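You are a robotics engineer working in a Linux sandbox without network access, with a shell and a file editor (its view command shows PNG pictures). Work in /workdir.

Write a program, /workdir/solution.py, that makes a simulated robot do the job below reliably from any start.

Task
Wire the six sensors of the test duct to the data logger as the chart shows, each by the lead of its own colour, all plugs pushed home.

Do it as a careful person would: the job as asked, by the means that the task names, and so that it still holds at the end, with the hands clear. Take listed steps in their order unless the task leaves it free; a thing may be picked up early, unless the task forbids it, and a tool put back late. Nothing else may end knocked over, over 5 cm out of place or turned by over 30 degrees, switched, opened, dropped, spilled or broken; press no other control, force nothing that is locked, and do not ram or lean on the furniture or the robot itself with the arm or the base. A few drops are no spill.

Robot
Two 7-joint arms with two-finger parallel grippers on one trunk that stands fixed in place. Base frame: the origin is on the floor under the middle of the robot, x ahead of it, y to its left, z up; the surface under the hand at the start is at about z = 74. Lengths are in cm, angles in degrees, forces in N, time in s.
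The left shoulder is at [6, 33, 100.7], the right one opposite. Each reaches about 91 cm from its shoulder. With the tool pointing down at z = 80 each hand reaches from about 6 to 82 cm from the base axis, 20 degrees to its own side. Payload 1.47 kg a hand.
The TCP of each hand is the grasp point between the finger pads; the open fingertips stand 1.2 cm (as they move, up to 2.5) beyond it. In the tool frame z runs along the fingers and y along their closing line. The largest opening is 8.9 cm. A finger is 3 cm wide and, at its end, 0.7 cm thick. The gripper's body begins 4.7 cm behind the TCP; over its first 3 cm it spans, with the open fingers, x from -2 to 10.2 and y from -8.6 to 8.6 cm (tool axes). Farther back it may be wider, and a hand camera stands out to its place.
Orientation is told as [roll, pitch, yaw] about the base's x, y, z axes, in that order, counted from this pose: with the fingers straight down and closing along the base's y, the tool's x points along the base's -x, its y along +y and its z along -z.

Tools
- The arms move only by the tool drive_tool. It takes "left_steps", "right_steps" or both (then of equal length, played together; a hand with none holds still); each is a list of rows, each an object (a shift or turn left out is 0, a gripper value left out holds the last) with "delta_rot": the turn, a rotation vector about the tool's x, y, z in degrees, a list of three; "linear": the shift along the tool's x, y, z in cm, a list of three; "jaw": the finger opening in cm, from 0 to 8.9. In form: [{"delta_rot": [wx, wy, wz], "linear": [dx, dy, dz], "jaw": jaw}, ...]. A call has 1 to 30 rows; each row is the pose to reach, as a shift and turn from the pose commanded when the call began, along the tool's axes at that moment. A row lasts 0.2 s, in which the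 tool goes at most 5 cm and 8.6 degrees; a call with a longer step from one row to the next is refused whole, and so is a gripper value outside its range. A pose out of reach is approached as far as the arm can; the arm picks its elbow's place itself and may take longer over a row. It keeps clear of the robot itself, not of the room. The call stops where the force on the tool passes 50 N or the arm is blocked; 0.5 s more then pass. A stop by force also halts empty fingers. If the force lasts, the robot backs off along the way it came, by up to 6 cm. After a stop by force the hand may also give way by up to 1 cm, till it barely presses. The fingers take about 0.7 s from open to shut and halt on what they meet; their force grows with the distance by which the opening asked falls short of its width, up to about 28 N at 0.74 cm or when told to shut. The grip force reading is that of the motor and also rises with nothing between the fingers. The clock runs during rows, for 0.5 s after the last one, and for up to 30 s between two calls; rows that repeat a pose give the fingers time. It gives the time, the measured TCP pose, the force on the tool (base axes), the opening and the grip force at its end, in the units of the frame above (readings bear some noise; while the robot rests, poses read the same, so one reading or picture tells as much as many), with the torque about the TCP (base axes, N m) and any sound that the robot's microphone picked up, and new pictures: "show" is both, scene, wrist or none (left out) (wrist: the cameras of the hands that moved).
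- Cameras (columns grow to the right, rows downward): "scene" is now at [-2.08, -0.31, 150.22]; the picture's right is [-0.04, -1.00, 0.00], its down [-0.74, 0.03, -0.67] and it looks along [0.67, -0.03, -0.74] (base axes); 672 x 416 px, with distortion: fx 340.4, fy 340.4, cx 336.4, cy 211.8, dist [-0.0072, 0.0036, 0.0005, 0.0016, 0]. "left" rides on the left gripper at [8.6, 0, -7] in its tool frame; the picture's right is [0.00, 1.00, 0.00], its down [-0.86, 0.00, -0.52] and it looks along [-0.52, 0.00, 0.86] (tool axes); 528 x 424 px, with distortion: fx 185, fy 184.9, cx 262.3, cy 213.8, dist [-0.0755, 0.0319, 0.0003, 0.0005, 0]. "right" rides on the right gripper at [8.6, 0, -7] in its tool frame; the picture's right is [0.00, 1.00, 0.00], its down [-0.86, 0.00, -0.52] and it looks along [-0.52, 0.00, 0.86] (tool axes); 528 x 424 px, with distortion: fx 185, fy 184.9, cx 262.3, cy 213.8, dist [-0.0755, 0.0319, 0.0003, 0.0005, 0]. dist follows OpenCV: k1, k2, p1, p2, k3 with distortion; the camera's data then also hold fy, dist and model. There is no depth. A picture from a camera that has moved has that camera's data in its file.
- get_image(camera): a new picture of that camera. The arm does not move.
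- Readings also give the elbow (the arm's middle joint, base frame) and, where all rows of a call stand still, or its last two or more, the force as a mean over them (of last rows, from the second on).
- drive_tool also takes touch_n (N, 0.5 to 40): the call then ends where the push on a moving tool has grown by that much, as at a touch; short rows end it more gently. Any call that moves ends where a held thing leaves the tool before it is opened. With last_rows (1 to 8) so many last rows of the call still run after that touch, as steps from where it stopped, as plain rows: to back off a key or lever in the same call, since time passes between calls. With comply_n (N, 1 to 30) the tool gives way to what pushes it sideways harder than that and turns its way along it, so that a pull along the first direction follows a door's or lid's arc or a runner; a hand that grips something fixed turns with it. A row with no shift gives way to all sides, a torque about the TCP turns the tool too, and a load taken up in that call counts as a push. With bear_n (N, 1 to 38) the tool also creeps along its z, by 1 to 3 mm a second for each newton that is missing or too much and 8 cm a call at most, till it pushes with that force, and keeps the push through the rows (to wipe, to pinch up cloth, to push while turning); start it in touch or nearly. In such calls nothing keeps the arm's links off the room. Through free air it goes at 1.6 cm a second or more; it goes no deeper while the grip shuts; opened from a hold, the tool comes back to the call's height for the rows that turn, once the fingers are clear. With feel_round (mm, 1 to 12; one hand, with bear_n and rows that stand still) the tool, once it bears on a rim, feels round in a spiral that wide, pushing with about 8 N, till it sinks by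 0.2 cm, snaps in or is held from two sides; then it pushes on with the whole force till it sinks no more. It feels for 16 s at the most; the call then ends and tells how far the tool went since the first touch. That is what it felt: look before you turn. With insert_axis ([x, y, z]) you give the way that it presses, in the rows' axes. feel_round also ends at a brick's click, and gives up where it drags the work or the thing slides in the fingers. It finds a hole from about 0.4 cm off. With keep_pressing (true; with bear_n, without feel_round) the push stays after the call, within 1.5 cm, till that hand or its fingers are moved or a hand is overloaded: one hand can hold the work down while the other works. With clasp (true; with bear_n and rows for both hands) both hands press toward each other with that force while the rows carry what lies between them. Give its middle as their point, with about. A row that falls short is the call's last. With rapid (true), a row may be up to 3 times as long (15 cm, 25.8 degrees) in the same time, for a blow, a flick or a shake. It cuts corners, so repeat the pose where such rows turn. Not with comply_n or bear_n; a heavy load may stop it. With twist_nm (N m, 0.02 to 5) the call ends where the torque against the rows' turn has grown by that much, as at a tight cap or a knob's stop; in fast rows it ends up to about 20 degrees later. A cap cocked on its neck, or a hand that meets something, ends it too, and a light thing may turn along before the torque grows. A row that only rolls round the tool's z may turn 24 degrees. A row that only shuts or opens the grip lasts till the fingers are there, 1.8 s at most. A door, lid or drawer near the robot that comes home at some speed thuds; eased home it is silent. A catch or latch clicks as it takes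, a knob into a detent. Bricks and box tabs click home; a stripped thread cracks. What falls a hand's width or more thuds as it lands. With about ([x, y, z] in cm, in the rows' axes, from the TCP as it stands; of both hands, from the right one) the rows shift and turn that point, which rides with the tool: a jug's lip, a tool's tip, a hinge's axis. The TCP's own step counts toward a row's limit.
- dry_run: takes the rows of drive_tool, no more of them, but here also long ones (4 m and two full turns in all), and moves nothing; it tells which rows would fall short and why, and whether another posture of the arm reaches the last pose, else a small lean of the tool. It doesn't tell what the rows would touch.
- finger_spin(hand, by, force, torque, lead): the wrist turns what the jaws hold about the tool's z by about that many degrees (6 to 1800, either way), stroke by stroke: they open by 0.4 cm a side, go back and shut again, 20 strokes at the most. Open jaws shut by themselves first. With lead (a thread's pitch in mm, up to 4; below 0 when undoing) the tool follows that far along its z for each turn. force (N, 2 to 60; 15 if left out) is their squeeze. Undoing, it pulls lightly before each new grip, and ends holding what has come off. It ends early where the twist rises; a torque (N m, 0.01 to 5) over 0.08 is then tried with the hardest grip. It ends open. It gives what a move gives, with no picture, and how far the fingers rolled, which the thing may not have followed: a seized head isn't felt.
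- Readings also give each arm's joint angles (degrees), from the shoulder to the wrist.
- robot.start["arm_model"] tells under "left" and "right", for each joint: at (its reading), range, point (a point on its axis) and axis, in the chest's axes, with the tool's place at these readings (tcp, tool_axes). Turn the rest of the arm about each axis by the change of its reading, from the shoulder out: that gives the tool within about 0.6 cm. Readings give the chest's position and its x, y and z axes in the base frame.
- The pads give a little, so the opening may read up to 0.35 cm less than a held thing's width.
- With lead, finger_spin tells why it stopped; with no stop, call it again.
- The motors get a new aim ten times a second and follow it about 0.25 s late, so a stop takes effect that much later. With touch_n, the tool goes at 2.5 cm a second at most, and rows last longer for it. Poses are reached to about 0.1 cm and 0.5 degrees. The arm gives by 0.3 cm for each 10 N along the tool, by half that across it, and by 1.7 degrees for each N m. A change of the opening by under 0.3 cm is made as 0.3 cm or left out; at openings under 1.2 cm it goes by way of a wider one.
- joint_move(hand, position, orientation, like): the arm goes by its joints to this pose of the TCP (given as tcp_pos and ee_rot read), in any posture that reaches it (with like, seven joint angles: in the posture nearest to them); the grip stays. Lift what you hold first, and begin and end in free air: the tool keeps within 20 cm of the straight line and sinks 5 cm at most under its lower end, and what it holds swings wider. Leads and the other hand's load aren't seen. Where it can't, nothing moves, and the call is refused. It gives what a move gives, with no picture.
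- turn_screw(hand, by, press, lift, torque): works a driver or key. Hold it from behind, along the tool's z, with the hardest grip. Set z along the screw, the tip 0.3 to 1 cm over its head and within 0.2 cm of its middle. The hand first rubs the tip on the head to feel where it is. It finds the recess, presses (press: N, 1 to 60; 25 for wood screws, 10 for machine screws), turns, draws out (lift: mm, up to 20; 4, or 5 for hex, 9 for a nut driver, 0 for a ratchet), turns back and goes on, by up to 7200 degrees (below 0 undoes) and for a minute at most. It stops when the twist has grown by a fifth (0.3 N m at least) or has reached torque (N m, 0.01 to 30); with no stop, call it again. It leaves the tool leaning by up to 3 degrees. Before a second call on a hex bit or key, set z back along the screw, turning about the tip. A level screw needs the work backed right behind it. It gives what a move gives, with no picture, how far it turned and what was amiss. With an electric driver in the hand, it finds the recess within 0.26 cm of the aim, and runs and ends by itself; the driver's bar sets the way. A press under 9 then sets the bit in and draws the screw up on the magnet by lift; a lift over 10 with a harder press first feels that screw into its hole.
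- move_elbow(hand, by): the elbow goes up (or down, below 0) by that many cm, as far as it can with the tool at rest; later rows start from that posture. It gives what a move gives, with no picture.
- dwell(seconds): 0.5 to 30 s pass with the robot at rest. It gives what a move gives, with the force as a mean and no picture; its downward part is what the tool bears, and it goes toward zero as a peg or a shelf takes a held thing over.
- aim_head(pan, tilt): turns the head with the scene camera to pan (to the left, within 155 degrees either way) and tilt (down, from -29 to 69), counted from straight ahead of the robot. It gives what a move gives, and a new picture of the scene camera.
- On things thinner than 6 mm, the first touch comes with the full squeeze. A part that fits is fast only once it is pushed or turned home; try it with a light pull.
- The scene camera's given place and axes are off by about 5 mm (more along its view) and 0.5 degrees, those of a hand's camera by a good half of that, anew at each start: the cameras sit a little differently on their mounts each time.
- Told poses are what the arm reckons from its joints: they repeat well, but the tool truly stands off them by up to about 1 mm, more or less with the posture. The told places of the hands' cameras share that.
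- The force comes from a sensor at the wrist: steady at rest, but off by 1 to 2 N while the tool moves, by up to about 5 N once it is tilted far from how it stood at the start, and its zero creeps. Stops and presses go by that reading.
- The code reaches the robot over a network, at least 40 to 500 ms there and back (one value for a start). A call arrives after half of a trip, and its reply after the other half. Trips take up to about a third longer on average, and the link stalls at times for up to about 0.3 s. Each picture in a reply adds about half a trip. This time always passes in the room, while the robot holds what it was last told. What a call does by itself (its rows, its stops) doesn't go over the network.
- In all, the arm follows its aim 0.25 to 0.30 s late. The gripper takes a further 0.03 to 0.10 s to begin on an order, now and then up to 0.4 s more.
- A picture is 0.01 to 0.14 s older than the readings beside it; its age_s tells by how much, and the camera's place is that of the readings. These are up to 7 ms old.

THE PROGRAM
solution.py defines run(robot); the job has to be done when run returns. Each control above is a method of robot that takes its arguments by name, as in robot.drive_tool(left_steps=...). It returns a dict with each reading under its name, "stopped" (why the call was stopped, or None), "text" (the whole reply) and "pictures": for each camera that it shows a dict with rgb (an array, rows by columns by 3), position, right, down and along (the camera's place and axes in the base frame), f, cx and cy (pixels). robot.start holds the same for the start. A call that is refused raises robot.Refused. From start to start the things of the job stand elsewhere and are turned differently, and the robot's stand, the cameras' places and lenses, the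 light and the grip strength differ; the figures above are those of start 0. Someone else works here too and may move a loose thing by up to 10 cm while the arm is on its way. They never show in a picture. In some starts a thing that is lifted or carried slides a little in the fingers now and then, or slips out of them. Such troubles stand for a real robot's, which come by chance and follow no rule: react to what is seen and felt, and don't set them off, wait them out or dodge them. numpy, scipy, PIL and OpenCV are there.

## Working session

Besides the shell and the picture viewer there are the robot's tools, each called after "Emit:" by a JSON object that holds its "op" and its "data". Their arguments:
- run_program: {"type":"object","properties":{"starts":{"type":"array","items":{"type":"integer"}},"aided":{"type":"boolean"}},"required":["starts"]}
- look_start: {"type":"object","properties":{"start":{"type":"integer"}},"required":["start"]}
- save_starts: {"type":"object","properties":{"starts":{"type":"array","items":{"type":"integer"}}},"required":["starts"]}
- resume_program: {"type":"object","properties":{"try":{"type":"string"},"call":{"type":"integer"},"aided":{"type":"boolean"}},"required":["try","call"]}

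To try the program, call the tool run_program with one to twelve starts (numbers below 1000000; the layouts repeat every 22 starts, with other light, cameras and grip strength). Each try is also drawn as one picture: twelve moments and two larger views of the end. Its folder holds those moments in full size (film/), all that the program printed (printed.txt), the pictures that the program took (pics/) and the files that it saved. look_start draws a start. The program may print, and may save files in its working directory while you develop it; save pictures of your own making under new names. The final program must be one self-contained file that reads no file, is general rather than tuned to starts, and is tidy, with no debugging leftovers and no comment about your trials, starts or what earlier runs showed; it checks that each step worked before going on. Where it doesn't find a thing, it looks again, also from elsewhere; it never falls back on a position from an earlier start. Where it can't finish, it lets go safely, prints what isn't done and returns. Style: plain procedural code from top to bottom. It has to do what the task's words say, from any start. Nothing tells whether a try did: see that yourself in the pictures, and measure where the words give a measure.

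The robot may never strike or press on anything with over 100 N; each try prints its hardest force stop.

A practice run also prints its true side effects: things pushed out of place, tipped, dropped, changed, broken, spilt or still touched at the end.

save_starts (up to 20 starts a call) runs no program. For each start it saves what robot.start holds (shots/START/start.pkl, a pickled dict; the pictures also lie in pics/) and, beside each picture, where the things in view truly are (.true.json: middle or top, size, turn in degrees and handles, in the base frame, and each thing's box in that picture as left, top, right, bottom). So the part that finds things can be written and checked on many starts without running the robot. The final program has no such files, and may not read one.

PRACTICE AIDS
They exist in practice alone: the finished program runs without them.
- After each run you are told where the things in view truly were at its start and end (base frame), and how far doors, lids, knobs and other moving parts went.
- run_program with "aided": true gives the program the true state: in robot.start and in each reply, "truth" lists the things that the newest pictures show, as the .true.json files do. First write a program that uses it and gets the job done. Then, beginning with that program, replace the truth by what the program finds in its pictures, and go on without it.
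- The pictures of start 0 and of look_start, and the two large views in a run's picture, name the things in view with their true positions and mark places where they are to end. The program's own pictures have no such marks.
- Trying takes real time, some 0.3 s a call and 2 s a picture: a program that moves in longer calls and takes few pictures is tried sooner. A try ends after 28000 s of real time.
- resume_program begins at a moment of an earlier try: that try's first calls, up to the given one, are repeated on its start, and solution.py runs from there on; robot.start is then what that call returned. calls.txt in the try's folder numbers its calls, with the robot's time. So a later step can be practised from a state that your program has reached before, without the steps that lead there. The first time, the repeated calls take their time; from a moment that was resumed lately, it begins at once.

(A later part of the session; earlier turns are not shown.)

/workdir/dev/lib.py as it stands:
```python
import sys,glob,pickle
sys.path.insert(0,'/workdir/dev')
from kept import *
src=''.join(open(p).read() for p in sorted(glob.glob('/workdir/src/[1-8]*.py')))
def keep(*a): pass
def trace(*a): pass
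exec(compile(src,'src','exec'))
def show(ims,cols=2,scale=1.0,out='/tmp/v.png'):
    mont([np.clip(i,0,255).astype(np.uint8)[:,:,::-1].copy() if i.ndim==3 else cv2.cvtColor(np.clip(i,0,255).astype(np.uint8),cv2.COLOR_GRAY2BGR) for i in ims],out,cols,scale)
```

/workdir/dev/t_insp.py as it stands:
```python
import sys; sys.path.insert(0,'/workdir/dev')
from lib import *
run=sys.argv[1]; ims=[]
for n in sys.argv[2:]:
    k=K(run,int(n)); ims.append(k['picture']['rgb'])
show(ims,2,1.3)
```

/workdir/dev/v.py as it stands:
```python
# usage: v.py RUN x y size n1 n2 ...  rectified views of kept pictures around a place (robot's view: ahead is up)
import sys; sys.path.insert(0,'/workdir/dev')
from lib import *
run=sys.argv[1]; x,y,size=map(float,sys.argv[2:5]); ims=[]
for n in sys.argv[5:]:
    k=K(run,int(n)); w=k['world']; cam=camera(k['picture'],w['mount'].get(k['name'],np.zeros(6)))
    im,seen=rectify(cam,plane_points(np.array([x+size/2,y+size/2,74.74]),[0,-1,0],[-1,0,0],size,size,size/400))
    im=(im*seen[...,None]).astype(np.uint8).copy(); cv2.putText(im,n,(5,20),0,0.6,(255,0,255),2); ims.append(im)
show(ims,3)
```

```bash
cd /workdir; sed -n '/NEXT 34/,/pic 13/p' runs/013_start6/log.txt | cut -c1-220; grep -n "rake\|locate" runs/013_start6/log.txt | head -14; grep -n "rake\|locate" runs/013_start12/log.txt | head -12; python3 dev/t_insp.py 013_start6 11 12 16 17
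```

```text
NEXT 34 yellow 9 [ 59.8 -35.7 -87. ] 1.19 12
    38.5 r 59.76 -35.68 91.00 -87 0 -5 err -0.05 -0.02 0.08 0.2 F [0.3, -0.1, 0.3] w 2.08 j [-64, 53, 86, 102, -58, 82, -58] 
  [pic 11 right]
  locate yellow [([59.86, -35.68, -90.0], 1.78)]
  rake [ 59.8 -31.2 -85. ] 0.7 5.5 [-6.7 -0.3 -0. ]
    41.5 r 56.12 -31.04 78.71 -90 39 0 err -0.03 0.01 -0.05 0.3 F [1.0, -0.4, 0.1] w 0.0 j [-80, 62, 75, 139, -127, 44, -7] 
    42.4 r 56.82 -31.04 77.86 -90 39 0 err 0.01 0.05 0.05 0.2 F [1.1, -0.3, -0.1] w 0.0 j [-78, 63, 74, 138, -128, 44, -7] 
    43.3 r 56.82 -31.04 77.86 -90 39 0 err -0.03 0.02 -0.02 0.3 F [1.2, 0.0, -0.4] w 0.0 j [-78, 63, 74, 138, -128, 44, -7] 
    46.0 r 58.26 -31.05 76.07 -90 39 0 err -0.09 -0.05 0.18 0.3 F [1.2, -0.5, 0.8] w 0.0 j [-75, 65, 71, 134, -130, 44, -7] stopped in row 9 (right hand): the force on the tool changed by as much as was asked; the 
    49.5 r 51.37 -31.33 76.32 -90 39 0 err -0.04 0.01 -0.07 0.2 F [1.2, 0.0, -0.1] w 0.0 j [-85, 61, 73, 147, -135, 45, -1] 
    50.4 r 52.57 -31.28 77.32 -90 39 0 err 0.02 0.01 0.01 0.2 F [1.3, 0.0, -0.1] w 0.0 j [-84, 60, 75, 145, -132, 44, -3] 
    52.1 r 41.52 -31.19 91.00 -90 39 0 err -0.12 0.01 -0.04 0.3 F [1.3, -0.5, 0.2] w 0.0 j [-130, 62, 121, 170, -92, 43, -26] 
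    54.2 r 59.86 -35.68 91.00 -90 0 -5 err 0.04 0.02 -0.03 0.2 F [0.1, -0.2, 0.3] w 2.08 j [-62, 45, 79, 103, -51, 76, -59] 
  [pic 12 right]
  locate yellow [([59.6, -35.72, -88.5], 1.69)]
  rake [ 59.4 -31.2 -83.5] 0.3 5.0 [-6.2 -0.3 -0. ]
    57.1 r 56.12 -31.05 78.71 -90 39 0 err 0.02 0.05 -0.06 0.1 F [1.3, 0.2, -0.1] w 0.0 j [-75, 50, 70, 138, -127, 35, 2] 
    58.1 r 56.82 -31.05 77.86 -90 39 0 err -0.01 -0.02 0.05 0.1 F [1.2, -0.1, 0.1] w 0.0 j [-73, 51, 69, 136, -128, 35, 2] 
    60.6 r 58.26 -31.06 76.07 -90 39 0 err -0.33 0.05 0.45 0.1 F [1.0, -0.6, 0.8] w 0.0 j [-70, 54, 66, 133, -130, 36, 2] stopped in row 9 (right hand): the force on the tool changed by as much as was asked; the 
    63.9 r 51.70 -31.40 76.53 -90 39 0 err -0.02 -0.07 -0.04 0.1 F [1.4, -0.5, -0.1] w 0.0 j [-80, 49, 70, 145, -135, 36, 8] 
    64.8 r 52.90 -31.33 77.53 -90 39 0 err -0.06 -0.03 -0.01 0.2 F [1.2, -0.2, -0.2] w 0.0 j [-79, 48, 71, 143, -132, 35, 6] 
    66.5 r 41.96 -31.32 91.00 -90 39 -0 err 0.05 -0.00 -0.07 0.2 F [1.2, 0.1, 0.0] w 0.0 j [-138, 49, 127, 168, -88, 29, -26] 
    68.7 r 59.60 -35.72 91.00 -88 0 -5 err 0.01 -0.13 0.05 0.2 F [0.0, -0.1, -0.2] w 2.08 j [-59, 35, 70, 104, -41, 68, -66] 
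  [pic 13 right]
NEXT 344 white 12 [ 44.5 -28.8 -85. ] 1.36 6
    348.0 r 44.50 -28.78 91.00 -85 0 -5 err 0.07 -0.17 0.01 0.4 F [0.5, -1.0, 0.1] w 2.08 j [-90, 43, 108, 135, -48, 72, -50] 
  [pic 43 right]
  locate white [([44.44, -28.74, -86.5], 1.78)]
    349.7 r 44.39 -27.94 82.10 -86 0 -5 err -0.06 -0.02 -0.00 0.2 F [0.5, -1.0, 0.2] w 2.08 j [-80, 40, 91, 140, -56, 58, -43] 
  [pic 44 right]
  locate white [([44.36, -28.8, -88.5], 1.81)]
  grasp [ 44.35 -28.48  76.62 -88.5    0.    -5.  ] beside 0.349
  tow 0.14 [ 44.3 -24.1  76.5 -91.5   0.    0. ] [1.98786014 2.24686716 0.        ]
    351.1 r 44.27 -27.17 91.00 -87 0 -5 err 0.02 0.04 0.01 0.2 F [0.7, -0.8, 0.0] w 2.08 j [-89, 41, 109, 135, -47, 71, -46] 
    352.4 r 44.26 -24.09 80.50 -92 0 0 err -0.03 -0.03 0.02 0.3 F [0.4, -0.8, 0.2] w 2.08 j [-73, 39, 85, 140, -53, 51, -37] 
    353.3 r 44.26 -24.09 78.40 -92 0 0 err 0.05 -0.01 -0.03 0.2 F [0.5, -1.1, 0.0] w 2.08 j [-69, 39, 80, 140, -56, 48, -35] 
    354.2 r 44.26 -24.09 78.40 -92 0 0 err 0.00 0.02 0.00 0.6 F [0.6, -0.8, 0.1] w 2.08 j [-70, 39, 80, 141, -57, 47, -35] 
    356.4 r 44.26 -24.09 76.20 -92 0 0 err 0.01 0.02 0.78 0.2 F [0.3, -1.7, 1.8] w 2.08 j [-66, 40, 76, 140, -59, 47, -34] stopped in row 8 (right hand): the force on the tool changed by as much as was asked; the 
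    357.7 r 44.27 -24.07 76.98 -92 -0 -0 err 0.00 0.00 0.01 0.1 F [0.5, -1.1, 0.4] w 0.36 j [-66, 40, 76, 140, -59, 47, -34] 
  pinched 0.48 0.36
    359.8 r 46.24 -21.85 77.10 -92 0 0 err -0.12 -0.02 -0.05 0.2 F [0.6, -1.0, 0.2] w 0.36 j [-59, 41, 73, 136, -59, 48, -32] 
    361.1 r 46.24 -21.85 77.10 -92 0 0 err -0.12 -0.03 -0.04 0.3 F [0.6, -1.0, 0.0] w 2.08 j [-59, 41, 73, 136, -59, 48, -32] 
    362.6 r 46.24 -21.85 91.00 -92 0 0 err -0.09 0.04 -0.04 0.3 F [0.2, -1.1, -0.2] w 2.08 j [-78, 39, 103, 131, -42, 66, -40] 
    363.9 r 44.44 -28.74 91.00 -86 0 -5 err 0.06 -0.04 0.02 0.4 F [0.5, -0.8, -0.1] w 2.08 j [-90, 42, 109, 135, -47, 72, -49] 
  [pic 45 right]
  locate white [([46.5, -26.82, -65.5], 1.96)]
    366.0 r 46.17 -26.09 82.10 -66 0 -5 err -0.02 0.02 0.01 0.2 F [0.6, -1.0, 0.2] w 2.08 j [-74, 43, 89, 137, -60, 60, -60] 
  [pic 46 right]
  locate white [([46.56, -26.96, -65.5], 1.89)]
  grasp [ 46.43 -26.67  76.62 -65.5    0.    -5.  ] beside 0.0
    367.1 r 46.36 -26.52 78.51 -66 0 -5 err 0.08 0.01 0.02 0.2 F [0.4, -0.6, 0.2] w 2.08 j [-69, 44, 80, 137, -65, 55, -58] 
    368.0 r 46.36 -26.52 78.51 -66 0 -5 err -0.08 -0.01 0.06 0.2 F [0.6, -0.9, -0.2] w 2.08 j [-69, 44, 81, 138, -65, 55, -58] 
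    370.5 r 46.44 -26.69 76.32 -66 0 -5 err -0.02 0.00 0.35 0.6 F [0.4, -1.3, 1.1] w 2.08 j [-67, 46, 77, 137, -68, 54, -56] stopped in row 9 (right hand): the force on the tool changed by as much as was asked; the 
  touched 0.05 crowded False
    371.4 r 46.42 -26.66 76.77 -66 0 -5 err -0.00 -0.00 -0.01 0.2 F [0.3, -0.7, 0.3] w 2.08 j [-67, 46, 77, 137, -68, 54, -56] 
    372.7 r 46.42 -26.66 76.77 -66 0 -5 err -0.00 -0.01 -0.01 0.2 F [0.3, -0.8, 0.3] w 1.4 j [-67, 46, 77, 137, -68, 54, -56] 
  width 1.4 [ 0.3 -0.8  0.3]
    376.9 r 56.19 -27.98 81.11 -0 0 -5 err -0.02 0.07 0.02 0.4 F [0.5, -1.0, -0.3] w 1.4 j [-64, 60, 81, 120, -71, 66, -129] 
    377.9 r 56.19 -27.98 81.11 -0 0 -5 err 0.02 -0.04 -0.01 0.4 F [0.6, -1.1, -0.5] w 1.4 j [-64, 60, 81, 119, -71, 66, -130] 
  [pic 47 right]
    380.7 r 59.09 -27.99 81.11 -0 0 -5 err -1.54 -0.01 -0.01 0.3 F [0.4, -1.0, -0.2] w 1.4 j [-62, 60, 80, 116, -70, 66, -131] stopped in row 9 (right hand): the force on the tool changed by as much as was asked; the 
  face 0.06 [ 0.4 -1.  -0.2] True
    382.2 r 58.30 -27.99 81.11 -0 0 -5 err -0.32 0.02 0.02 0.6 F [-8.8, -2.3, 3.6] w 1.4 j [-61, 61, 80, 115, -70, 67, -131] 
  probe [0.02 0.  ] 0.41 [-8.8 -2.3  3.6]
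    383.7 r 58.80 -27.99 81.11 -0 0 -5 err -0.66 0.03 0.04 1.0 F [-16.2, -4.5, 6.1] w 1.4 j [-60, 61, 80, 114, -69, 67, -131] 
  push [ -2.36 -32.85   7.15] [-16.2  -4.5   6.1] False
    385.0 r 59.05 -27.99 81.11 -0 0 -5 err -0.49 0.00 0.04 0.8 F [-12.5, -3.8, 4.1] w 1.4 j [-59, 61, 79, 113, -69, 67, -132]  heard: snap
  push [ -1.94 -32.88   7.15] [-12.5  -3.8   4.1] True
  seated right 12 [1.04 0.01 0.08]
    385.9 r 58.56 -27.99 81.15 -0 0 -5 err -0.01 -0.01 -0.02 0.4 F [-2.1, -1.3, 0.4] w 1.4 j [-60, 61, 79, 114, -70, 67, -132] 
    387.2 r 58.56 -27.99 81.15 -0 0 -5 err 0.04 -0.04 0.04 0.4 F [0.7, -0.8, 0.1] w 2.08 j [-60, 61, 79, 114, -70, 67, -132] 
    388.6 r 57.70 -27.99 91.00 -0 0 -5 err 0.01 0.07 0.07 0.3 F [0.7, -1.2, 0.0] w 2.08 j [-65, 55, 91, 112, -60, 75, -135] 
    391.2 r 48.00 -60.00 102.00 -75 0 0 err -0.05 -0.05 0.01 0.1 F [0.5, -1.0, -0.3] w 2.08 j [-104, 46, 99, 100, -45, 89, -106] 
  [pic 48 scene]
NEXT 391 orange 13 [ 42.3 -38.5 -87. ] 1.4 5
    394.3 r 42.32 -38.52 91.00 -87 0 -5 err 0.02 0.01 -0.10 0.2 F [0.8, -1.1, 0.2] w 2.08 j [-113, 42, 115, 140, -46, 68, -64] 
  [pic 49 right]
  locate orange [([42.26, -38.52, -90.0], 1.92)]
    396.1 r 42.26 -37.72 82.10 -90 0 -5 err -0.02 0.00 0.11 0.2 F [0.6, -1.1, 0.1] w 2.08 j [-103, 33, 97, 146, -52, 52, -57] 
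  [pic 50 right]
  locate orange [([42.22, -38.62, -91.5], 1.86)]
  grasp [ 42.23 -38.3   76.62 -91.5    0.    -5.  ] beside 0.0
    397.1 r 42.23 -38.14 78.51 -92 0 -5 err 0.10 0.01 -0.01 0.2 F [0.5, -0.8, 0.5] w 2.08 j [-94, 31, 84, 146, -56, 45, -53] 
    398.0 r 42.23 -38.14 78.51 -92 0 -5 err -0.04 -0.01 -0.03 0.1 F [0.5, -0.9, 0.0] w 2.08 j [-94, 31, 84, 146, -56, 45, -53] 
    400.4 r 42.23 -38.33 76.32 -92 0 -5 err 0.08 0.05 0.36 0.1 F [0.4, -0.6, 0.5] w 2.08 j [-88, 31, 77, 146, -59, 42, -51] stopped in row 8 (right hand): the force on the tool changed by as much as was asked; the 
  touched 0.06 crowded False
    401.3 r 42.23 -38.29 76.78 -92 0 -5 err -0.10 0.03 -0.02 0.1 F [0.6, -0.9, 0.1] w 2.08 j [-89, 31, 78, 146, -59, 42, -52] 
    402.6 r 42.23 -38.29 76.78 -92 0 -5 err -0.07 -0.04 -0.01 0.2 F [0.3, -0.9, 0.1] w 1.4 j [-89, 31, 78, 146, -59, 42, -52] 
  width 1.4 [ 0.3 -0.9  0.1]
    407.3 r 56.20 -33.99 81.10 -0 0 -5 err -0.10 0.01 0.02 0.5 F [0.5, -1.1, -0.5] w 1.4 j [-71, 54, 78, 121, -66, 59, -139] 
    408.3 r 56.20 -33.99 81.10 -0 0 -5 err -0.02 -0.02 0.05 0.4 F [0.4, -0.9, 0.0] w 1.4 j [-70, 54, 78, 120, -65, 60, -139] 
  [pic 51 right]
    411.5 r 59.10 -34.00 81.10 -0 0 -5 err -1.20 -0.01 -0.03 0.2 F [1.1, -0.9, -0.3] w 1.4 j [-67, 55, 76, 116, -65, 61, -140] stopped in row 11 (right hand): the force on the tool changed by as much as was asked; the
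  face 0.4 [ 1.1 -0.9 -0.3] True
    413.0 r 58.64 -34.00 81.10 -0 0 -5 err -0.51 -0.01 -0.02 0.7 F [-9.9, -2.3, 2.2] w 1.4 j [-66, 55, 76, 115, -65, 62, -140] 
  probe [0.01 0.  ] 0.21 [-9.9 -2.3  2.2]
    414.6 r 59.14 -34.00 81.10 -0 0 -5 err -0.55 -0.02 0.01 0.7 F [-11.6, -2.5, 3.0] w 1.4 j [-65, 55, 76, 114, -64, 62, -141]  heard: snap
  push [ -1.89 -38.91   7.11] [-11.6  -2.5   3. ] True
  seated right 13 [ 1.07 -0.01  0.05]
    415.7 r 58.59 -34.02 81.11 -0 0 -5 err -0.02 0.00 -0.03 0.1 F [1.0, -0.9, -3.1] w 1.4 j [-66, 55, 76, 115, -65, 61, -140] 
    417.0 r 58.59 -34.02 81.11 -0 0 -5 err -0.05 -0.02 0.08 0.4 F [0.7, -1.2, -0.1] w 2.08 j [-66, 55, 76, 115, -65, 61, -140] 
    418.4 r 57.72 -34.02 91.00 -0 0 -5 err -0.09 0.07 0.11 0.4 F [0.7, -1.1, -0.1] w 2.08 j [-73, 49, 89, 114, -55, 70, -144] 
    421.2 r 48.00 -60.00 102.00 -75 0 0 err 0.07 -0.02 0.07 0.3 F [0.8, -0.7, 0.2] w 2.08 j [-105, 37, 94, 100, -37, 84, -111] 
  posture right [-99.9, 58.4, 105.7, 98.4, -56.0, 98.7, -99.4] None
  [pic 52 scene]
NEXT 422 red 8 [ 38.5 -28.5 -70. ] 1.45 4
    425.9 r 38.54 -28.48 91.00 -70 0 -5 err -0.07 -0.01 -0.14 0.3 F [0.5, -1.1, 0.0] w 2.08 j [-98, 56, 119, 146, -52, 78, -57] 
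  [pic 53 right]
  locate red [([38.48, -28.36, -72.0], 1.89)]
    427.6 r 38.23 -27.60 82.10 -72 0 -5 err 0.05 0.02 0.09 0.3 F [0.5, -0.9, 0.1] w 2.08 j [-92, 50, 103, 152, -63, 64, -50] 
  [pic 54 right]
  locate red [([38.48, -28.46, -72.0], 1.84)]
  grasp [ 38.38 -28.16  76.62 -72.     0.    -5.  ] beside 0.0
    428.6 r 38.33 -28.00 78.51 -72 0 -5 err -0.05 0.05 -0.04 0.2 F [0.4, -0.9, 0.1] w 2.08 j [-87, 48, 93, 152, -70, 58, -47] 
    429.5 r 38.33 -28.00 78.51 -72 0 -5 err 0.06 -0.07 0.07 0.4 F [0.4, -1.3, -0.1] w 2.08 j [-88, 48, 93, 152, -69, 58, -47] 
    432.1 r 38.39 -28.18 76.32 -72 0 -5 err 0.02 0.13 0.36 0.2 F [0.2, -1.0, 0.3] w 2.08 j [-84, 48, 88, 152, -73, 56, -46] stopped in row 9 (right hand): the force on the tool changed by as much as was asked; the 
  touched 0.06 crowded False
    433.0 r 38.38 -28.14 76.78 -72 0 -5 err 0.00 -0.15 -0.02 0.2 F [0.5, -1.0, 0.4] w 2.08 j [-85, 48, 88, 152, -73, 56, -46] 
    434.3 r 38.38 -28.14 76.78 -72 0 -5 err 0.00 -0.13 -0.03 0.5 F [0.4, -1.0, 0.1] w 1.4 j [-84, 47, 88, 152, -73, 56, -46] 
  width 1.4 [ 0.4 -1.   0.1]
    438.6 r 56.38 -4.01 81.11 -0 0 -5 err 0.06 -0.06 -0.13 0.0 F [0.5, -1.2, -0.4] w 1.4 j [-24, 62, 74, 100, -68, 69, -111] 
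    439.6 r 56.38 -4.01 81.11 -0 0 -5 err -0.10 -0.06 -0.03 0.0 F [0.2, -1.3, -0.3] w 1.4 j [-24, 61, 74, 101, -68, 69, -111] 
  [pic 55 right]
    442.3 r 59.28 -4.02 81.11 -0 0 -5 err -1.65 0.04 -0.00 0.0 F [0.7, -1.1, 0.0] w 1.4 j [-23, 63, 74, 97, -69, 70, -112] stopped in row 9 (right hand): the force on the tool changed by as much as was asked; the 
  face -0.05 [ 0.7 -1.1  0. ] True
    444.0 r 58.38 -4.01 81.11 -0 0 -5 err -0.29 0.02 -0.00 0.4 F [-7.0, -2.2, 1.7] w 1.4 j [-22, 63, 73, 96, -68, 71, -113] 
  probe [-0.  0.] 0.45 [-7.  -2.2  1.7]
    445.6 r 58.88 -4.02 81.11 -0 0 -5 err -0.53 0.07 0.01 0.6 F [-11.3, -4.1, 3.1] w 1.4 j [-22, 63, 73, 95, -68, 71, -114] 
  push [-2.22 -8.84  7.12] [-11.3  -4.1   3.1] False
    446.9 r 59.13 -4.02 81.11 -0 0 -5 err -0.48 0.07 -0.00 0.6 F [-11.5, -4.4, 3.0] w 1.4 j [-22, 64, 73, 94, -68, 71, -114]  heard: snap
  push [-1.92 -8.84  7.11] [-11.5  -4.4   3. ] True
  seated right 8 [0.95 0.06 0.05]
    447.8 r 58.65 -3.95 81.11 -0 0 -5 err -0.02 -0.01 -0.02 0.2 F [-2.2, -1.2, 0.5] w 1.4 j [-22, 63, 73, 95, -68, 70, -114] 
    449.1 r 58.65 -3.95 81.11 -0 0 -5 err 0.06 -0.07 0.02 0.2 F [0.3, -1.3, -0.1] w 2.08 j [-22, 63, 73, 95, -68, 70, -114] 
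    450.4 r 57.78 -3.95 91.00 -0 0 -5 err 0.15 -0.09 -0.05 0.3 F [0.7, -1.7, -0.7] w 2.08 j [-24, 56, 81, 92, -61, 79, -116] 
    453.7 r 48.00 -60.00 102.00 -75 0 0 err 0.07 0.08 0.11 0.2 F [0.3, -0.9, 0.3] w 2.08 j [-102, 51, 102, 99, -49, 93, -103] 
  [pic 56 scene]
NEXT 454 blue 3 [38.2 25.5 78.5] 1.45 3
    457.4 l 38.20 25.52 90.97 78 0 -5 err 0.00 -0.00 -0.03 0.2 F [0.5, 0.0, 0.2] w 2.08 j [-100, 43, 123, 146, -43, 70, -51] 
  [pic 57 left]
  locate blue [([38.32, 26.3, 80.5], 1.84)]
    459.0 l 38.19 25.52 82.07 80 0 -5 err 0.01 0.04 0.08 0.2 F [0.4, -0.2, 0.1] w 2.08 j [-93, 33, 106, 152, -50, 51, -47] 
  [pic 58 left]
  locate blue [([38.34, 26.4, 78.5], 1.83)]
  grasp [38.28 26.1  76.59 78.5   0.   -5.  ] beside 0.0
    460.1 l 38.24 25.93 78.48 78 0 -5 err 0.06 -0.04 -0.06 0.1 F [0.3, -0.1, 0.3] w 2.08 j [-84, 28, 93, 153, -54, 42, -47] 
    461.0 l 38.24 25.93 78.48 78 0 -5 err -0.07 -0.06 0.05 0.5 F [0.6, -0.2, 0.0] w 2.08 j [-86, 28, 95, 154, -54, 42, -47] 
    463.5 l 38.28 26.12 76.29 78 -0 -5 err -0.01 0.05 0.36 0.1 F [0.7, 0.3, 0.6] w 2.08 j [-78, 26, 85, 153, -56, 39, -46] stopped in row 9 (left hand): the force on the tool changed by as much as was asked; the c
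  touched 0.06 crowded False
    465.2 l 38.27 26.08 76.75 78 0 -5 err -0.01 -0.01 0.00 0.1 F [0.5, 0.0, 0.1] w 2.08 j [-78, 26, 86, 153, -56, 39, -46] 
    466.5 l 38.27 26.08 76.75 78 0 -5 err -0.00 0.03 0.00 0.1 F [0.7, 0.0, -0.2] w 1.4 j [-78, 26, 86, 153, -56, 39, -46] 
  width 1.4 [ 0.7  0.  -0.2]
    471.0 l 56.23 21.72 81.08 -0 0 -5 err -0.01 0.09 -0.06 0.3 F [0.2, 0.0, 0.1] w 1.4 j [-53, 52, 75, 118, -64, 59, -126] 
    472.0 l 56.23 21.72 81.08 -0 0 -5 err -0.02 -0.01 0.08 0.3 F [0.1, -0.2, -0.2] w 1.4 j [-53, 52, 75, 117, -63, 59, -126] 
  [pic 59 left]
    475.1 l 59.13 21.71 81.08 -0 0 -5 err -1.11 0.02 -0.05 0.3 F [1.1, -0.3, -0.3] w 1.4 j [-50, 53, 73, 113, -63, 60, -128] stopped in row 11 (left hand): the force on the tool changed by as much as was asked; the 
  face 0.48 [ 1.1 -0.3 -0.3] True
    476.6 l 58.76 21.71 81.08 -0 0 -5 err -0.52 0.01 -0.03 0.6 F [-10.8, 2.6, 2.8] w 1.4 j [-49, 53, 73, 112, -63, 61, -129] 
  probe [-0.02  0.  ] 0.21 [-10.8   2.6   2.8]
    478.1 l 59.26 21.71 81.08 -0 0 -5 err -0.61 0.01 -0.05 0.7 F [-12.6, 3.7, 3.2] w 1.4 j [-48, 53, 72, 111, -63, 61, -129]  heard: snap
  push [-1.89 16.78  7.06] [-12.6   3.7   3.2] True
  seated left 3 [ 1.1  -0.02 -0.01]
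    479.2 l 58.65 21.72 81.03 -0 0 -5 err -0.02 0.00 -0.03 0.3 F [-0.3, 1.9, -0.2] w 1.4 j [-49, 53, 72, 112, -63, 60, -128] 
    480.6 l 58.65 21.72 81.03 -0 0 -5 err -0.10 -0.03 0.03 0.5 F [0.4, 0.0, 0.0] w 2.08 j [-49, 53, 73, 112, -63, 60, -129] 
    481.9 l 57.78 21.72 91.00 -0 0 -5 err -0.18 -0.00 0.04 0.4 F [0.2, 0.2, -0.2] w 2.08 j [-56, 47, 85, 111, -53, 69, -133] 
    484.6 l 48.00 60.00 102.00 75 0 0 err 0.15 -0.13 0.18 0.2 F [1.0, -0.8, 0.1] w 2.08 j [-105, 38, 95, 100, -38, 85, -110] 
  posture left [-100.1, 58.3, 105.8, 98.8, -56.1, 98.6, -99.3] None
  [pic 60 scene]
NEXT 486 green 10 [ 34.  -46.2 -86.5] 1.43 2
    488.7 r 34.00 -46.24 91.00 -86 0 -5 err -0.02 -0.04 -0.09 0.5 F [0.2, -1.3, 0.0] w 2.08 j [-134, 60, 122, 150, -54, 80, -72] 
  [pic 61 right]
  locate green [([33.8, -46.14, -88.5], 1.9)]
    490.4 r 33.78 -45.34 82.10 -88 0 -5 err -0.07 0.07 0.04 0.5 F [0.1, -0.9, 0.3] w 2.08 j [-131, 56, 106, 157, -66, 67, -64] 
  [pic 62 right]
  locate green [([33.8, -46.32, -88.5], 1.86)]
  grasp [ 33.79 -46.    76.62 -88.5    0.    -5.  ] beside 0.0
    492.2 r 33.79 -45.84 78.51 -88 0 -5 err 0.08 -0.00 0.02 0.3 F [0.2, -1.1, -0.1] w 2.08 j [-127, 53, 96, 157, -74, 61, -62] 
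    493.1 r 33.79 -45.84 78.51 -88 0 -5 err 0.08 -0.02 0.02 0.3 F [0.3, -1.2, -0.2] w 2.08 j [-127, 53, 96, 157, -74, 61, -62] 
    495.5 r 33.79 -46.03 76.32 -88 0 -5 err -0.00 0.10 0.33 0.4 F [0.3, -1.1, 0.3] w 2.08 j [-124, 53, 91, 157, -78, 59, -61] stopped in row 8 (right hand): the force on the tool changed by as much as was asked; the 
  touched 0.03 crowded False
    496.4 r 33.79 -45.99 76.75 -88 0 -5 err -0.02 -0.03 0.02 0.4 F [0.0, -1.1, 0.3] w 2.08 j [-124, 52, 91, 157, -78, 59, -61] 
    497.7 r 33.79 -45.99 76.75 -88 0 -5 err -0.03 -0.03 0.01 0.3 F [0.0, -1.1, 0.2] w 1.48 j [-124, 52, 91, 157, -78, 59, -61] 
  width 1.48 [ 0.  -1.1  0.2]
    502.6 r 56.25 -15.97 81.11 -0 0 -5 err -0.14 0.04 -0.05 0.4 F [0.4, -1.3, 0.1] w 1.52 j [-45, 57, 77, 114, -68, 64, -119] 
    503.6 r 56.25 -15.97 81.11 -0 0 -5 err -0.02 0.01 -0.05 0.4 F [0.3, -1.4, 0.0] w 1.48 j [-45, 57, 77, 113, -67, 64, -119] 
  [pic 63 right]
    506.4 r 59.15 -15.98 81.11 -0 0 -5 err -1.33 0.00 -0.06 0.4 F [2.0, -0.6, -1.1] w 1.48 j [-43, 59, 76, 110, -68, 66, -121] stopped in row 10 (right hand): the force on the tool changed by as much as was asked; the
  face 0.27 [ 2.  -0.6 -1.1] True
    507.9 r 58.56 -15.98 81.11 -0 0 -5 err -0.46 -0.00 -0.05 0.5 F [-7.4, -2.1, 0.1] w 1.48 j [-42, 59, 75, 109, -67, 66, -121] 
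  probe [0.03 0.  ] 0.28 [-7.4 -2.1  0.1]
    509.4 r 59.06 -15.98 81.11 -0 0 -5 err -0.64 0.02 -0.05 0.7 F [-11.6, -3.7, 1.3] w 1.48 j [-41, 59, 75, 108, -67, 66, -121] 
  push [ -2.12 -20.85   7.06] [-11.6  -3.7   1.3] False
    510.8 r 59.31 -15.98 81.11 -0 0 -5 err -0.67 0.00 -0.04 0.8 F [-12.2, -3.6, 0.4] w 1.48 j [-41, 59, 75, 107, -67, 67, -122]  heard: snap
  push [ -1.9  -20.87   7.07] [-12.2  -3.6   0.4] True
  seated right 10 [1.07 0.02 0.01]
    511.9 r 58.64 -15.98 81.07 -0 0 -5 err -0.02 -0.01 -0.03 0.3 F [3.1, -0.2, -3.9] w 1.48 j [-42, 59, 75, 108, -68, 66, -121] 
    513.6 r 58.64 -15.98 81.07 -0 0 -5 err -0.02 -0.01 -0.03 0.4 F [0.4, -1.2, -0.2] w 2.04 j [-42, 59, 75, 108, -68, 66, -121] 
    515.0 r 57.77 -15.98 91.00 -0 0 -5 err -0.14 0.03 0.13 0.4 F [0.5, -1.1, -0.1] w 2.04 j [-46, 52, 86, 106, -58, 74, -125] 
    518.1 r 48.00 -60.00 102.00 -75 0 0 err 0.03 -0.05 -0.01 0.3 F [0.1, -1.5, 0.6] w 2.04 j [-104, 45, 98, 100, -45, 89, -106] 
  [pic 64 scene]
NEXT 518 green 5 [31.  26.4 65.5] 1.53 1
    521.6 l 31.02 26.40 90.97 66 0 -5 err -0.09 -0.00 0.01 0.2 F [0.5, -0.1, -0.4] w 2.08 j [-106, 61, 133, 158, -46, 80, -57] 
  [pic 65 left]
  locate green [([31.0, 27.08, 65.5], 1.91)]
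    523.3 l 30.67 26.36 82.07 66 0 -5 err 0.04 0.01 0.02 0.3 F [0.5, -0.1, 0.3] w 2.08 j [-106, 53, 116, 166, -60, 63, -53] 
  [pic 66 left]
  locate green [([31.08, 27.22, 64.0], 1.87)]
  grasp [30.94 26.94 76.59 64.    0.   -5.  ] beside 0.0
    524.4 l 30.87 26.79 78.48 64 0 -5 err 0.05 -0.00 -0.01 0.4 F [0.0, -0.1, 0.3] w 2.08 j [-102, 47, 106, 166, -68, 55, -51] 
    526.9 l 30.95 26.97 76.29 64 0 -5 err -0.03 -0.05 0.34 0.3 F [0.3, -0.2, 0.7] w 2.08 j [-98, 44, 100, 166, -72, 51, -50] stopped in row 8 (left hand): the force on the tool changed by as much as was asked; the c
  touched 0.04 crowded False
    527.8 l 30.94 26.93 76.73 64 0 -5 err -0.05 -0.03 0.00 0.6 F [0.5, 0.0, 0.0] w 2.08 j [-99, 44, 100, 167, -73, 51, -49] 
    529.1 l 30.94 26.93 76.73 64 0 -5 err -0.04 -0.02 0.00 0.6 F [0.7, -0.1, -0.1] w 1.4 j [-99, 44, 100, 167, -73, 51, -49] 
  width 1.4 [ 0.7 -0.1 -0.1]
    533.4 l 56.17 13.32 81.09 -0 0 -5 err -0.03 -0.03 0.08 0.6 F [0.5, -0.1, -0.2] w 1.4 j [-40, 56, 75, 112, -67, 64, -117] 
    534.4 l 56.17 13.32 81.09 -0 0 -5 err -0.02 0.01 0.04 0.1 F [0.5, 0.0, 0.1] w 1.4 j [-40, 57, 75, 112, -67, 64, -117] 
  [pic 67 left]
    537.6 l 59.07 13.31 81.09 -0 0 -5 err -1.01 0.03 -0.05 0.2 F [3.0, -0.6, -1.1] w 1.4 j [-38, 58, 74, 107, -66, 65, -119] stopped in row 12 (left hand): the force on the tool changed by as much as was asked; the 
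  face 0.6 [ 3.  -0.6 -1.1] True
    539.3 l 58.81 13.31 81.09 -0 0 -5 err -0.52 0.01 -0.02 0.9 F [-8.9, 3.4, 2.2] w 1.4 j [-37, 58, 73, 106, -66, 66, -120] 
  probe [-0.02  0.  ] 0.2 [-8.9  3.4  2.2]
    540.8 l 59.31 13.31 81.09 -0 0 -5 err -0.62 0.01 -0.02 0.9 F [-12.0, 3.9, 2.7] w 1.4 j [-36, 58, 73, 105, -66, 66, -121]  heard: snap
  push [-1.82  8.38  7.1 ] [-12.    3.9   2.7] True
  seated left 5 [ 1.2  -0.02  0.02]
    541.9 l 58.69 13.32 81.07 -0 0 -5 err -0.01 0.01 -0.02 0.4 F [1.0, -0.4, -2.5] w 1.4 j [-37, 58, 73, 106, -66, 65, -121] 
    543.2 l 58.69 13.32 81.07 -0 0 -5 err -0.10 0.01 0.06 0.4 F [0.6, 0.0, 0.1] w 2.08 j [-37, 58, 73, 106, -66, 65, -120] 
    544.5 l 57.82 13.32 91.00 -0 0 -5 err -0.02 0.01 0.12 0.4 F [0.3, 0.0, 0.2] w 2.08 j [-41, 51, 84, 103, -57, 74, -124] 
    548.2 l 48.00 60.00 102.00 75 0 0 err -0.05 -0.16 0.03 0.1 F [0.4, 0.5, 0.2] w 2.08 j [-104, 45, 99, 100, -44, 88, -106] 
    551.9 l 56.55 28.04 90.97 -0 0 -12 err -0.02 0.05 -0.01 0.2 F [0.8, 0.2, 0.5] w 2.08 j [-73, 52, 94, 121, -64, 66, -132] 
  [pic 68 left]
    553.7 l 56.51 11.24 90.97 -0 0 -12 err -0.04 0.03 0.04 0.1 F [0.2, -0.2, -0.1] w 2.08 j [-44, 49, 86, 111, -63, 68, -116] 
  [pic 69 left]
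  check red 2 0.05 1.41
  check yellow 0 -0.0 1.56
  check green 5 -0.05 1.3
  check blue 3 -0.0 1.42
  check white 7 0.05 1.46
  check orange 6 -0.05 1.35
    557.8 l 48.00 60.00 102.00 75 0 0 err 0.21 -0.14 -0.04 0.2 F [0.4, -0.2, -0.1] w 2.08 j [-103, 47, 99, 100, -46, 90, -105] 
    561.2 r 56.55 -10.01 91.00 -0 0 -12 err -0.10 0.06 -0.13 0.4 F [0.7, -1.3, -0.1] w 2.04 j [-41, 46, 83, 110, -60, 65, -116] 
  [pic 70 right]
    563.2 r 56.50 -28.01 91.00 -0 0 -12 err -0.09 0.02 0.01 0.3 F [1.0, -1.2, -0.3] w 2.04 j [-73, 49, 93, 122, -62, 64, -133] 
  [pic 71 right]
  check red 8 -0.1 1.49
  check yellow 9 -0.05 1.49
  check green 10 -0.1 1.44
  check blue 11 -0.0 1.3
  check white 12 -0.1 1.48
  check orange 13 -0.15 1.51
    566.4 r 48.00 -60.00 102.00 -75 0 0 err -0.05 -0.11 0.03 0.4 F [0.4, -1.4, -0.2] w 2.04 j [-105, 42, 97, 101, -42, 86, -108] 
All six leads are plugged home at both ends.
35:  locate yellow [([59.86, -35.68, -90.0], 1.78)]
36:  rake [ 59.8 -31.2 -85. ] 0.7 5.5 [-6.7 -0.3 -0. ]
46:  locate yellow [([59.6, -35.72, -88.5], 1.69)]
47:  rake [ 59.4 -31.2 -83.5] 0.3 5.0 [-6.2 -0.3 -0. ]
56:  locate yellow [([59.56, -35.86, -88.0], 1.66)]
57:  rake [ 59.3 -31.4 -83. ] 0.2 5.0 [-6.2 -0.4 -0. ]
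66:  locate yellow [([59.6, -35.86, -88.5], 1.72)]
67:  rake [ 59.4 -31.4 -83.5] 0.3 5.0 [-6.2 -0.3 -0. ]
77:  locate yellow [([59.54, -35.96, -85.0], 1.65)]
78:  rake [ 59.1 -31.5 -85. ] 0.1 5.0 [-6.2 -0.3 -0. ]
88:  locate yellow [([59.3, -35.56, -72.0], 1.76)]
89:  rake [ 57.9 -31.3 -72. ] -1.2 4.5 [-5.6 -0.9 -0. ]
103:  locate yellow [([58.14, 35.02, 91.5], 1.8)]
104:  rake [58.3 30.5 91.5] -0.9 3.5 [-4.7 -0.1 -0. ]
35:  locate yellow [([59.49, -48.52, -86.5], 1.52)]
36:  rake [ 59.2 -44.  -86.5] 0.2 4.5 [-5.7 -0.2 -0. ]
46:  locate yellow [([59.83, -48.48, -85.0], 1.67)]
47:  rake [ 59.4 -44.  -80. ] 0.3 4.5 [-5.7 -0.5 -0. ]
56:  locate yellow [([59.87, -48.54, -85.0], 1.7)]
57:  rake [ 59.4 -44.1 -80. ] 0.3 4.5 [-5.7 -0.5 -0. ]
67:  locate yellow [([59.87, -48.6, -86.5], 1.73)]
68:  rake [ 59.5 -44.1 -81.5] 0.5 4.5 [-5.7 -0.4 -0. ]
78:  locate yellow [([59.91, -48.64, -91.5], 1.69)]
79:  rake [ 59.9 -44.1 -81.5] 0.8 4.5 [-5.7 -0.4 -0. ]
89:  locate yellow [([59.67, -48.64, -95.0], 1.6)]
90:  rake [ 59.9 -44.2 -85. ] 0.8 4.5 [-5.7 -0.3 -0. ]
```

View /tmp/v.png

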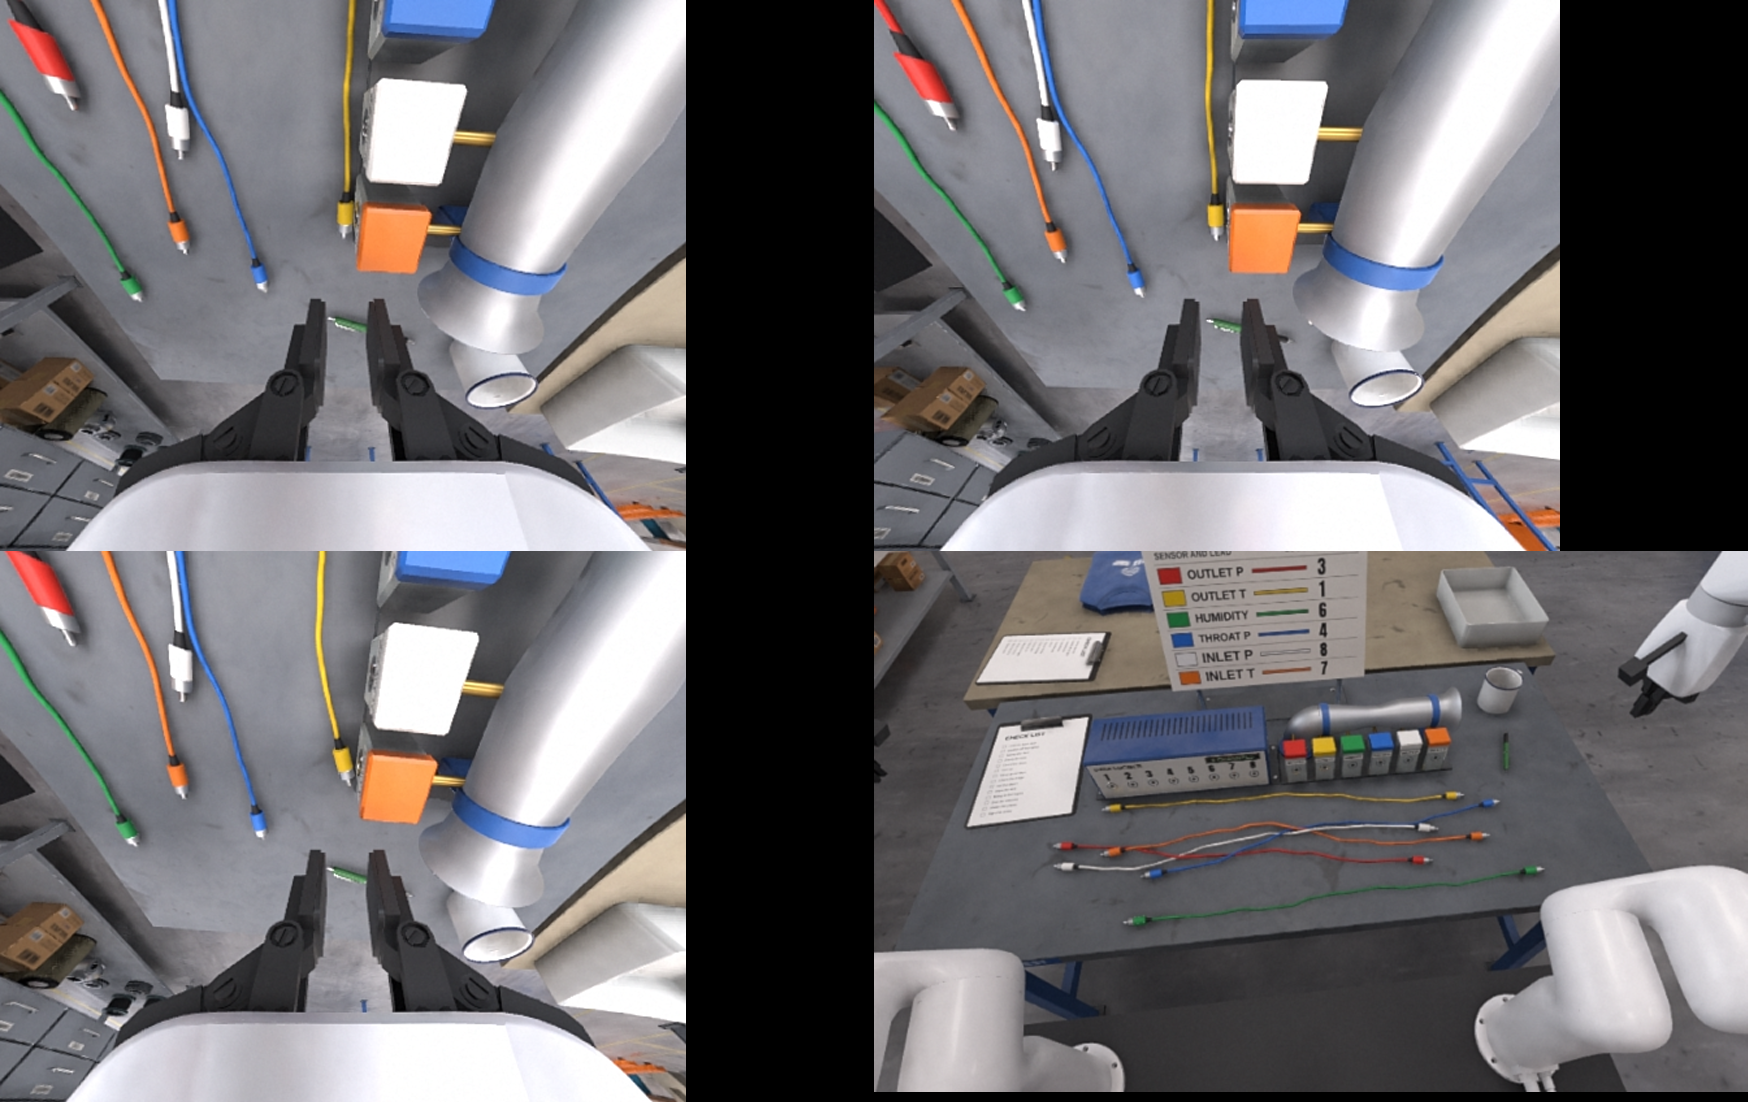

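```bash
cd /workdir; python3 dev/log.py 013_start11 1500 | sed -n '2,4p'; python3 dev/v.py 013_start11 60 14 26 11 12 14 16 18 20
```

```text
NEXT 38 orange 6 [62.2 16.2 80.5] 1.11 12 #11 L[([61.9, 16.6, 88.0], 1.84)] rake [61.7 12.1 83. ] -2.5 2.5 [-3.7 0.2 -0. ] #12 L[([58.3, 16.9, 98.0], 1.72)] #13 L[([58.3, 17.0, 96.5], 1.81)] G(0. -5.) b 0.402 tow 0.05 [ 59.7 4.3 76.8 108. -14. 0. ] [-6.30408603 -4.9252918 0. ] pinched 0.01 0.0 nudge [0.91 3.0] 2.8 1.42 #14 L[([58.4, 16.9, 98.5], 1.75)] #15 L[([58.4, 17.0, 99.5], 1.76)] G(0. -5.) b 0.403 nudge [0.93 3.0] 2.8 1.45 tow 0.05 [ 59.7 5.3 76.8 108.5 -14. 0. ] [-7.82608157 -6.22514637 0. ] pinched 0.02 0.04 #16 L[([58.4, 16.9, 100.0], 1.76)] #17 L[([58.3, 17.1, 99.5], 1.74)] G(0. -5.) b 0.404 t 1.39 C tow 0.04 [ 59.5 6.3 76.8 105. -14. 0. ] [-7.66044443 -6.4278761 0. ] pinched 0.01 0.12 nudge [0.94 3.0] 2.8 1.45 #18 L[([58.4, 16.9, 101.0], 1.73)] #19 L[([58.5, 17.0, 100.0], 1.78)] G(-5. -5.) b 0.395 t 1.35 C nudge [0.94 3.0] -2.8 0.71 #20 L[([58.6, 17.0, 100.0], 1.77)] #21 L[([58.6, 17.1, 100.0], 1.81)] G(-5. -5.) b 0.31 t 1.21 C tow 0.0 [ 59. 12.4 76.8 95. -10. 0. ] None nudge [0.93 3.0] -2.8 0.64 #22

NEXT 172 yellow 9 [ 61.2 -54.7 -91.5] 1.18 12 #23 L[([61.2, -54.0, -96.5], 1.85)] rake [ 61.7 -49.5 -91.5] -2.3 2.0 [-3.2 0. -0. ] #24 L[([58.4, -53.9, -101.5], 1.8)] #25 L[([58.5, -54.1, -100.0], 1.87)] G(5. -5.) b 0.32 tow 0.0 [ 59. -49.4 76.8 -96.5 10. 0. ] None nudge [3.01 0.9 ] -2.8 0.71 #26 L[([58.5, -53.9, -100.0], 1.82)] #27 L[([58.5, -54.1, -100.0], 1.87)] G(5. -5.) b 0.324 nudge [3.01 0.9] -2.8 0.67 #28 L[([58.5, -53.9, -100.0], 1.82)] #29 L[([58.5, -54.1, -99.5], 1.88)] G(5. -5.) b 0.319 t 1.26 C tow 0.0 [ 58.9 -49.4 76.8 -95. 10. 0. ] [0.7814168 4.43163489 0. ] pinched -0.01 0.36 #30 L[([59.4, -49.6, -104.5], 1.89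)] #31 L[([59.5, -49.7, -103.0], 1.92)] G(10. -5.) b 0.002 t -0.03 width 1.44 #32 face 0.18 True pr(0. 0.)0.32/-8.5 P-10.5T seated right 9 [0.89 0.05 0.0] #33
```

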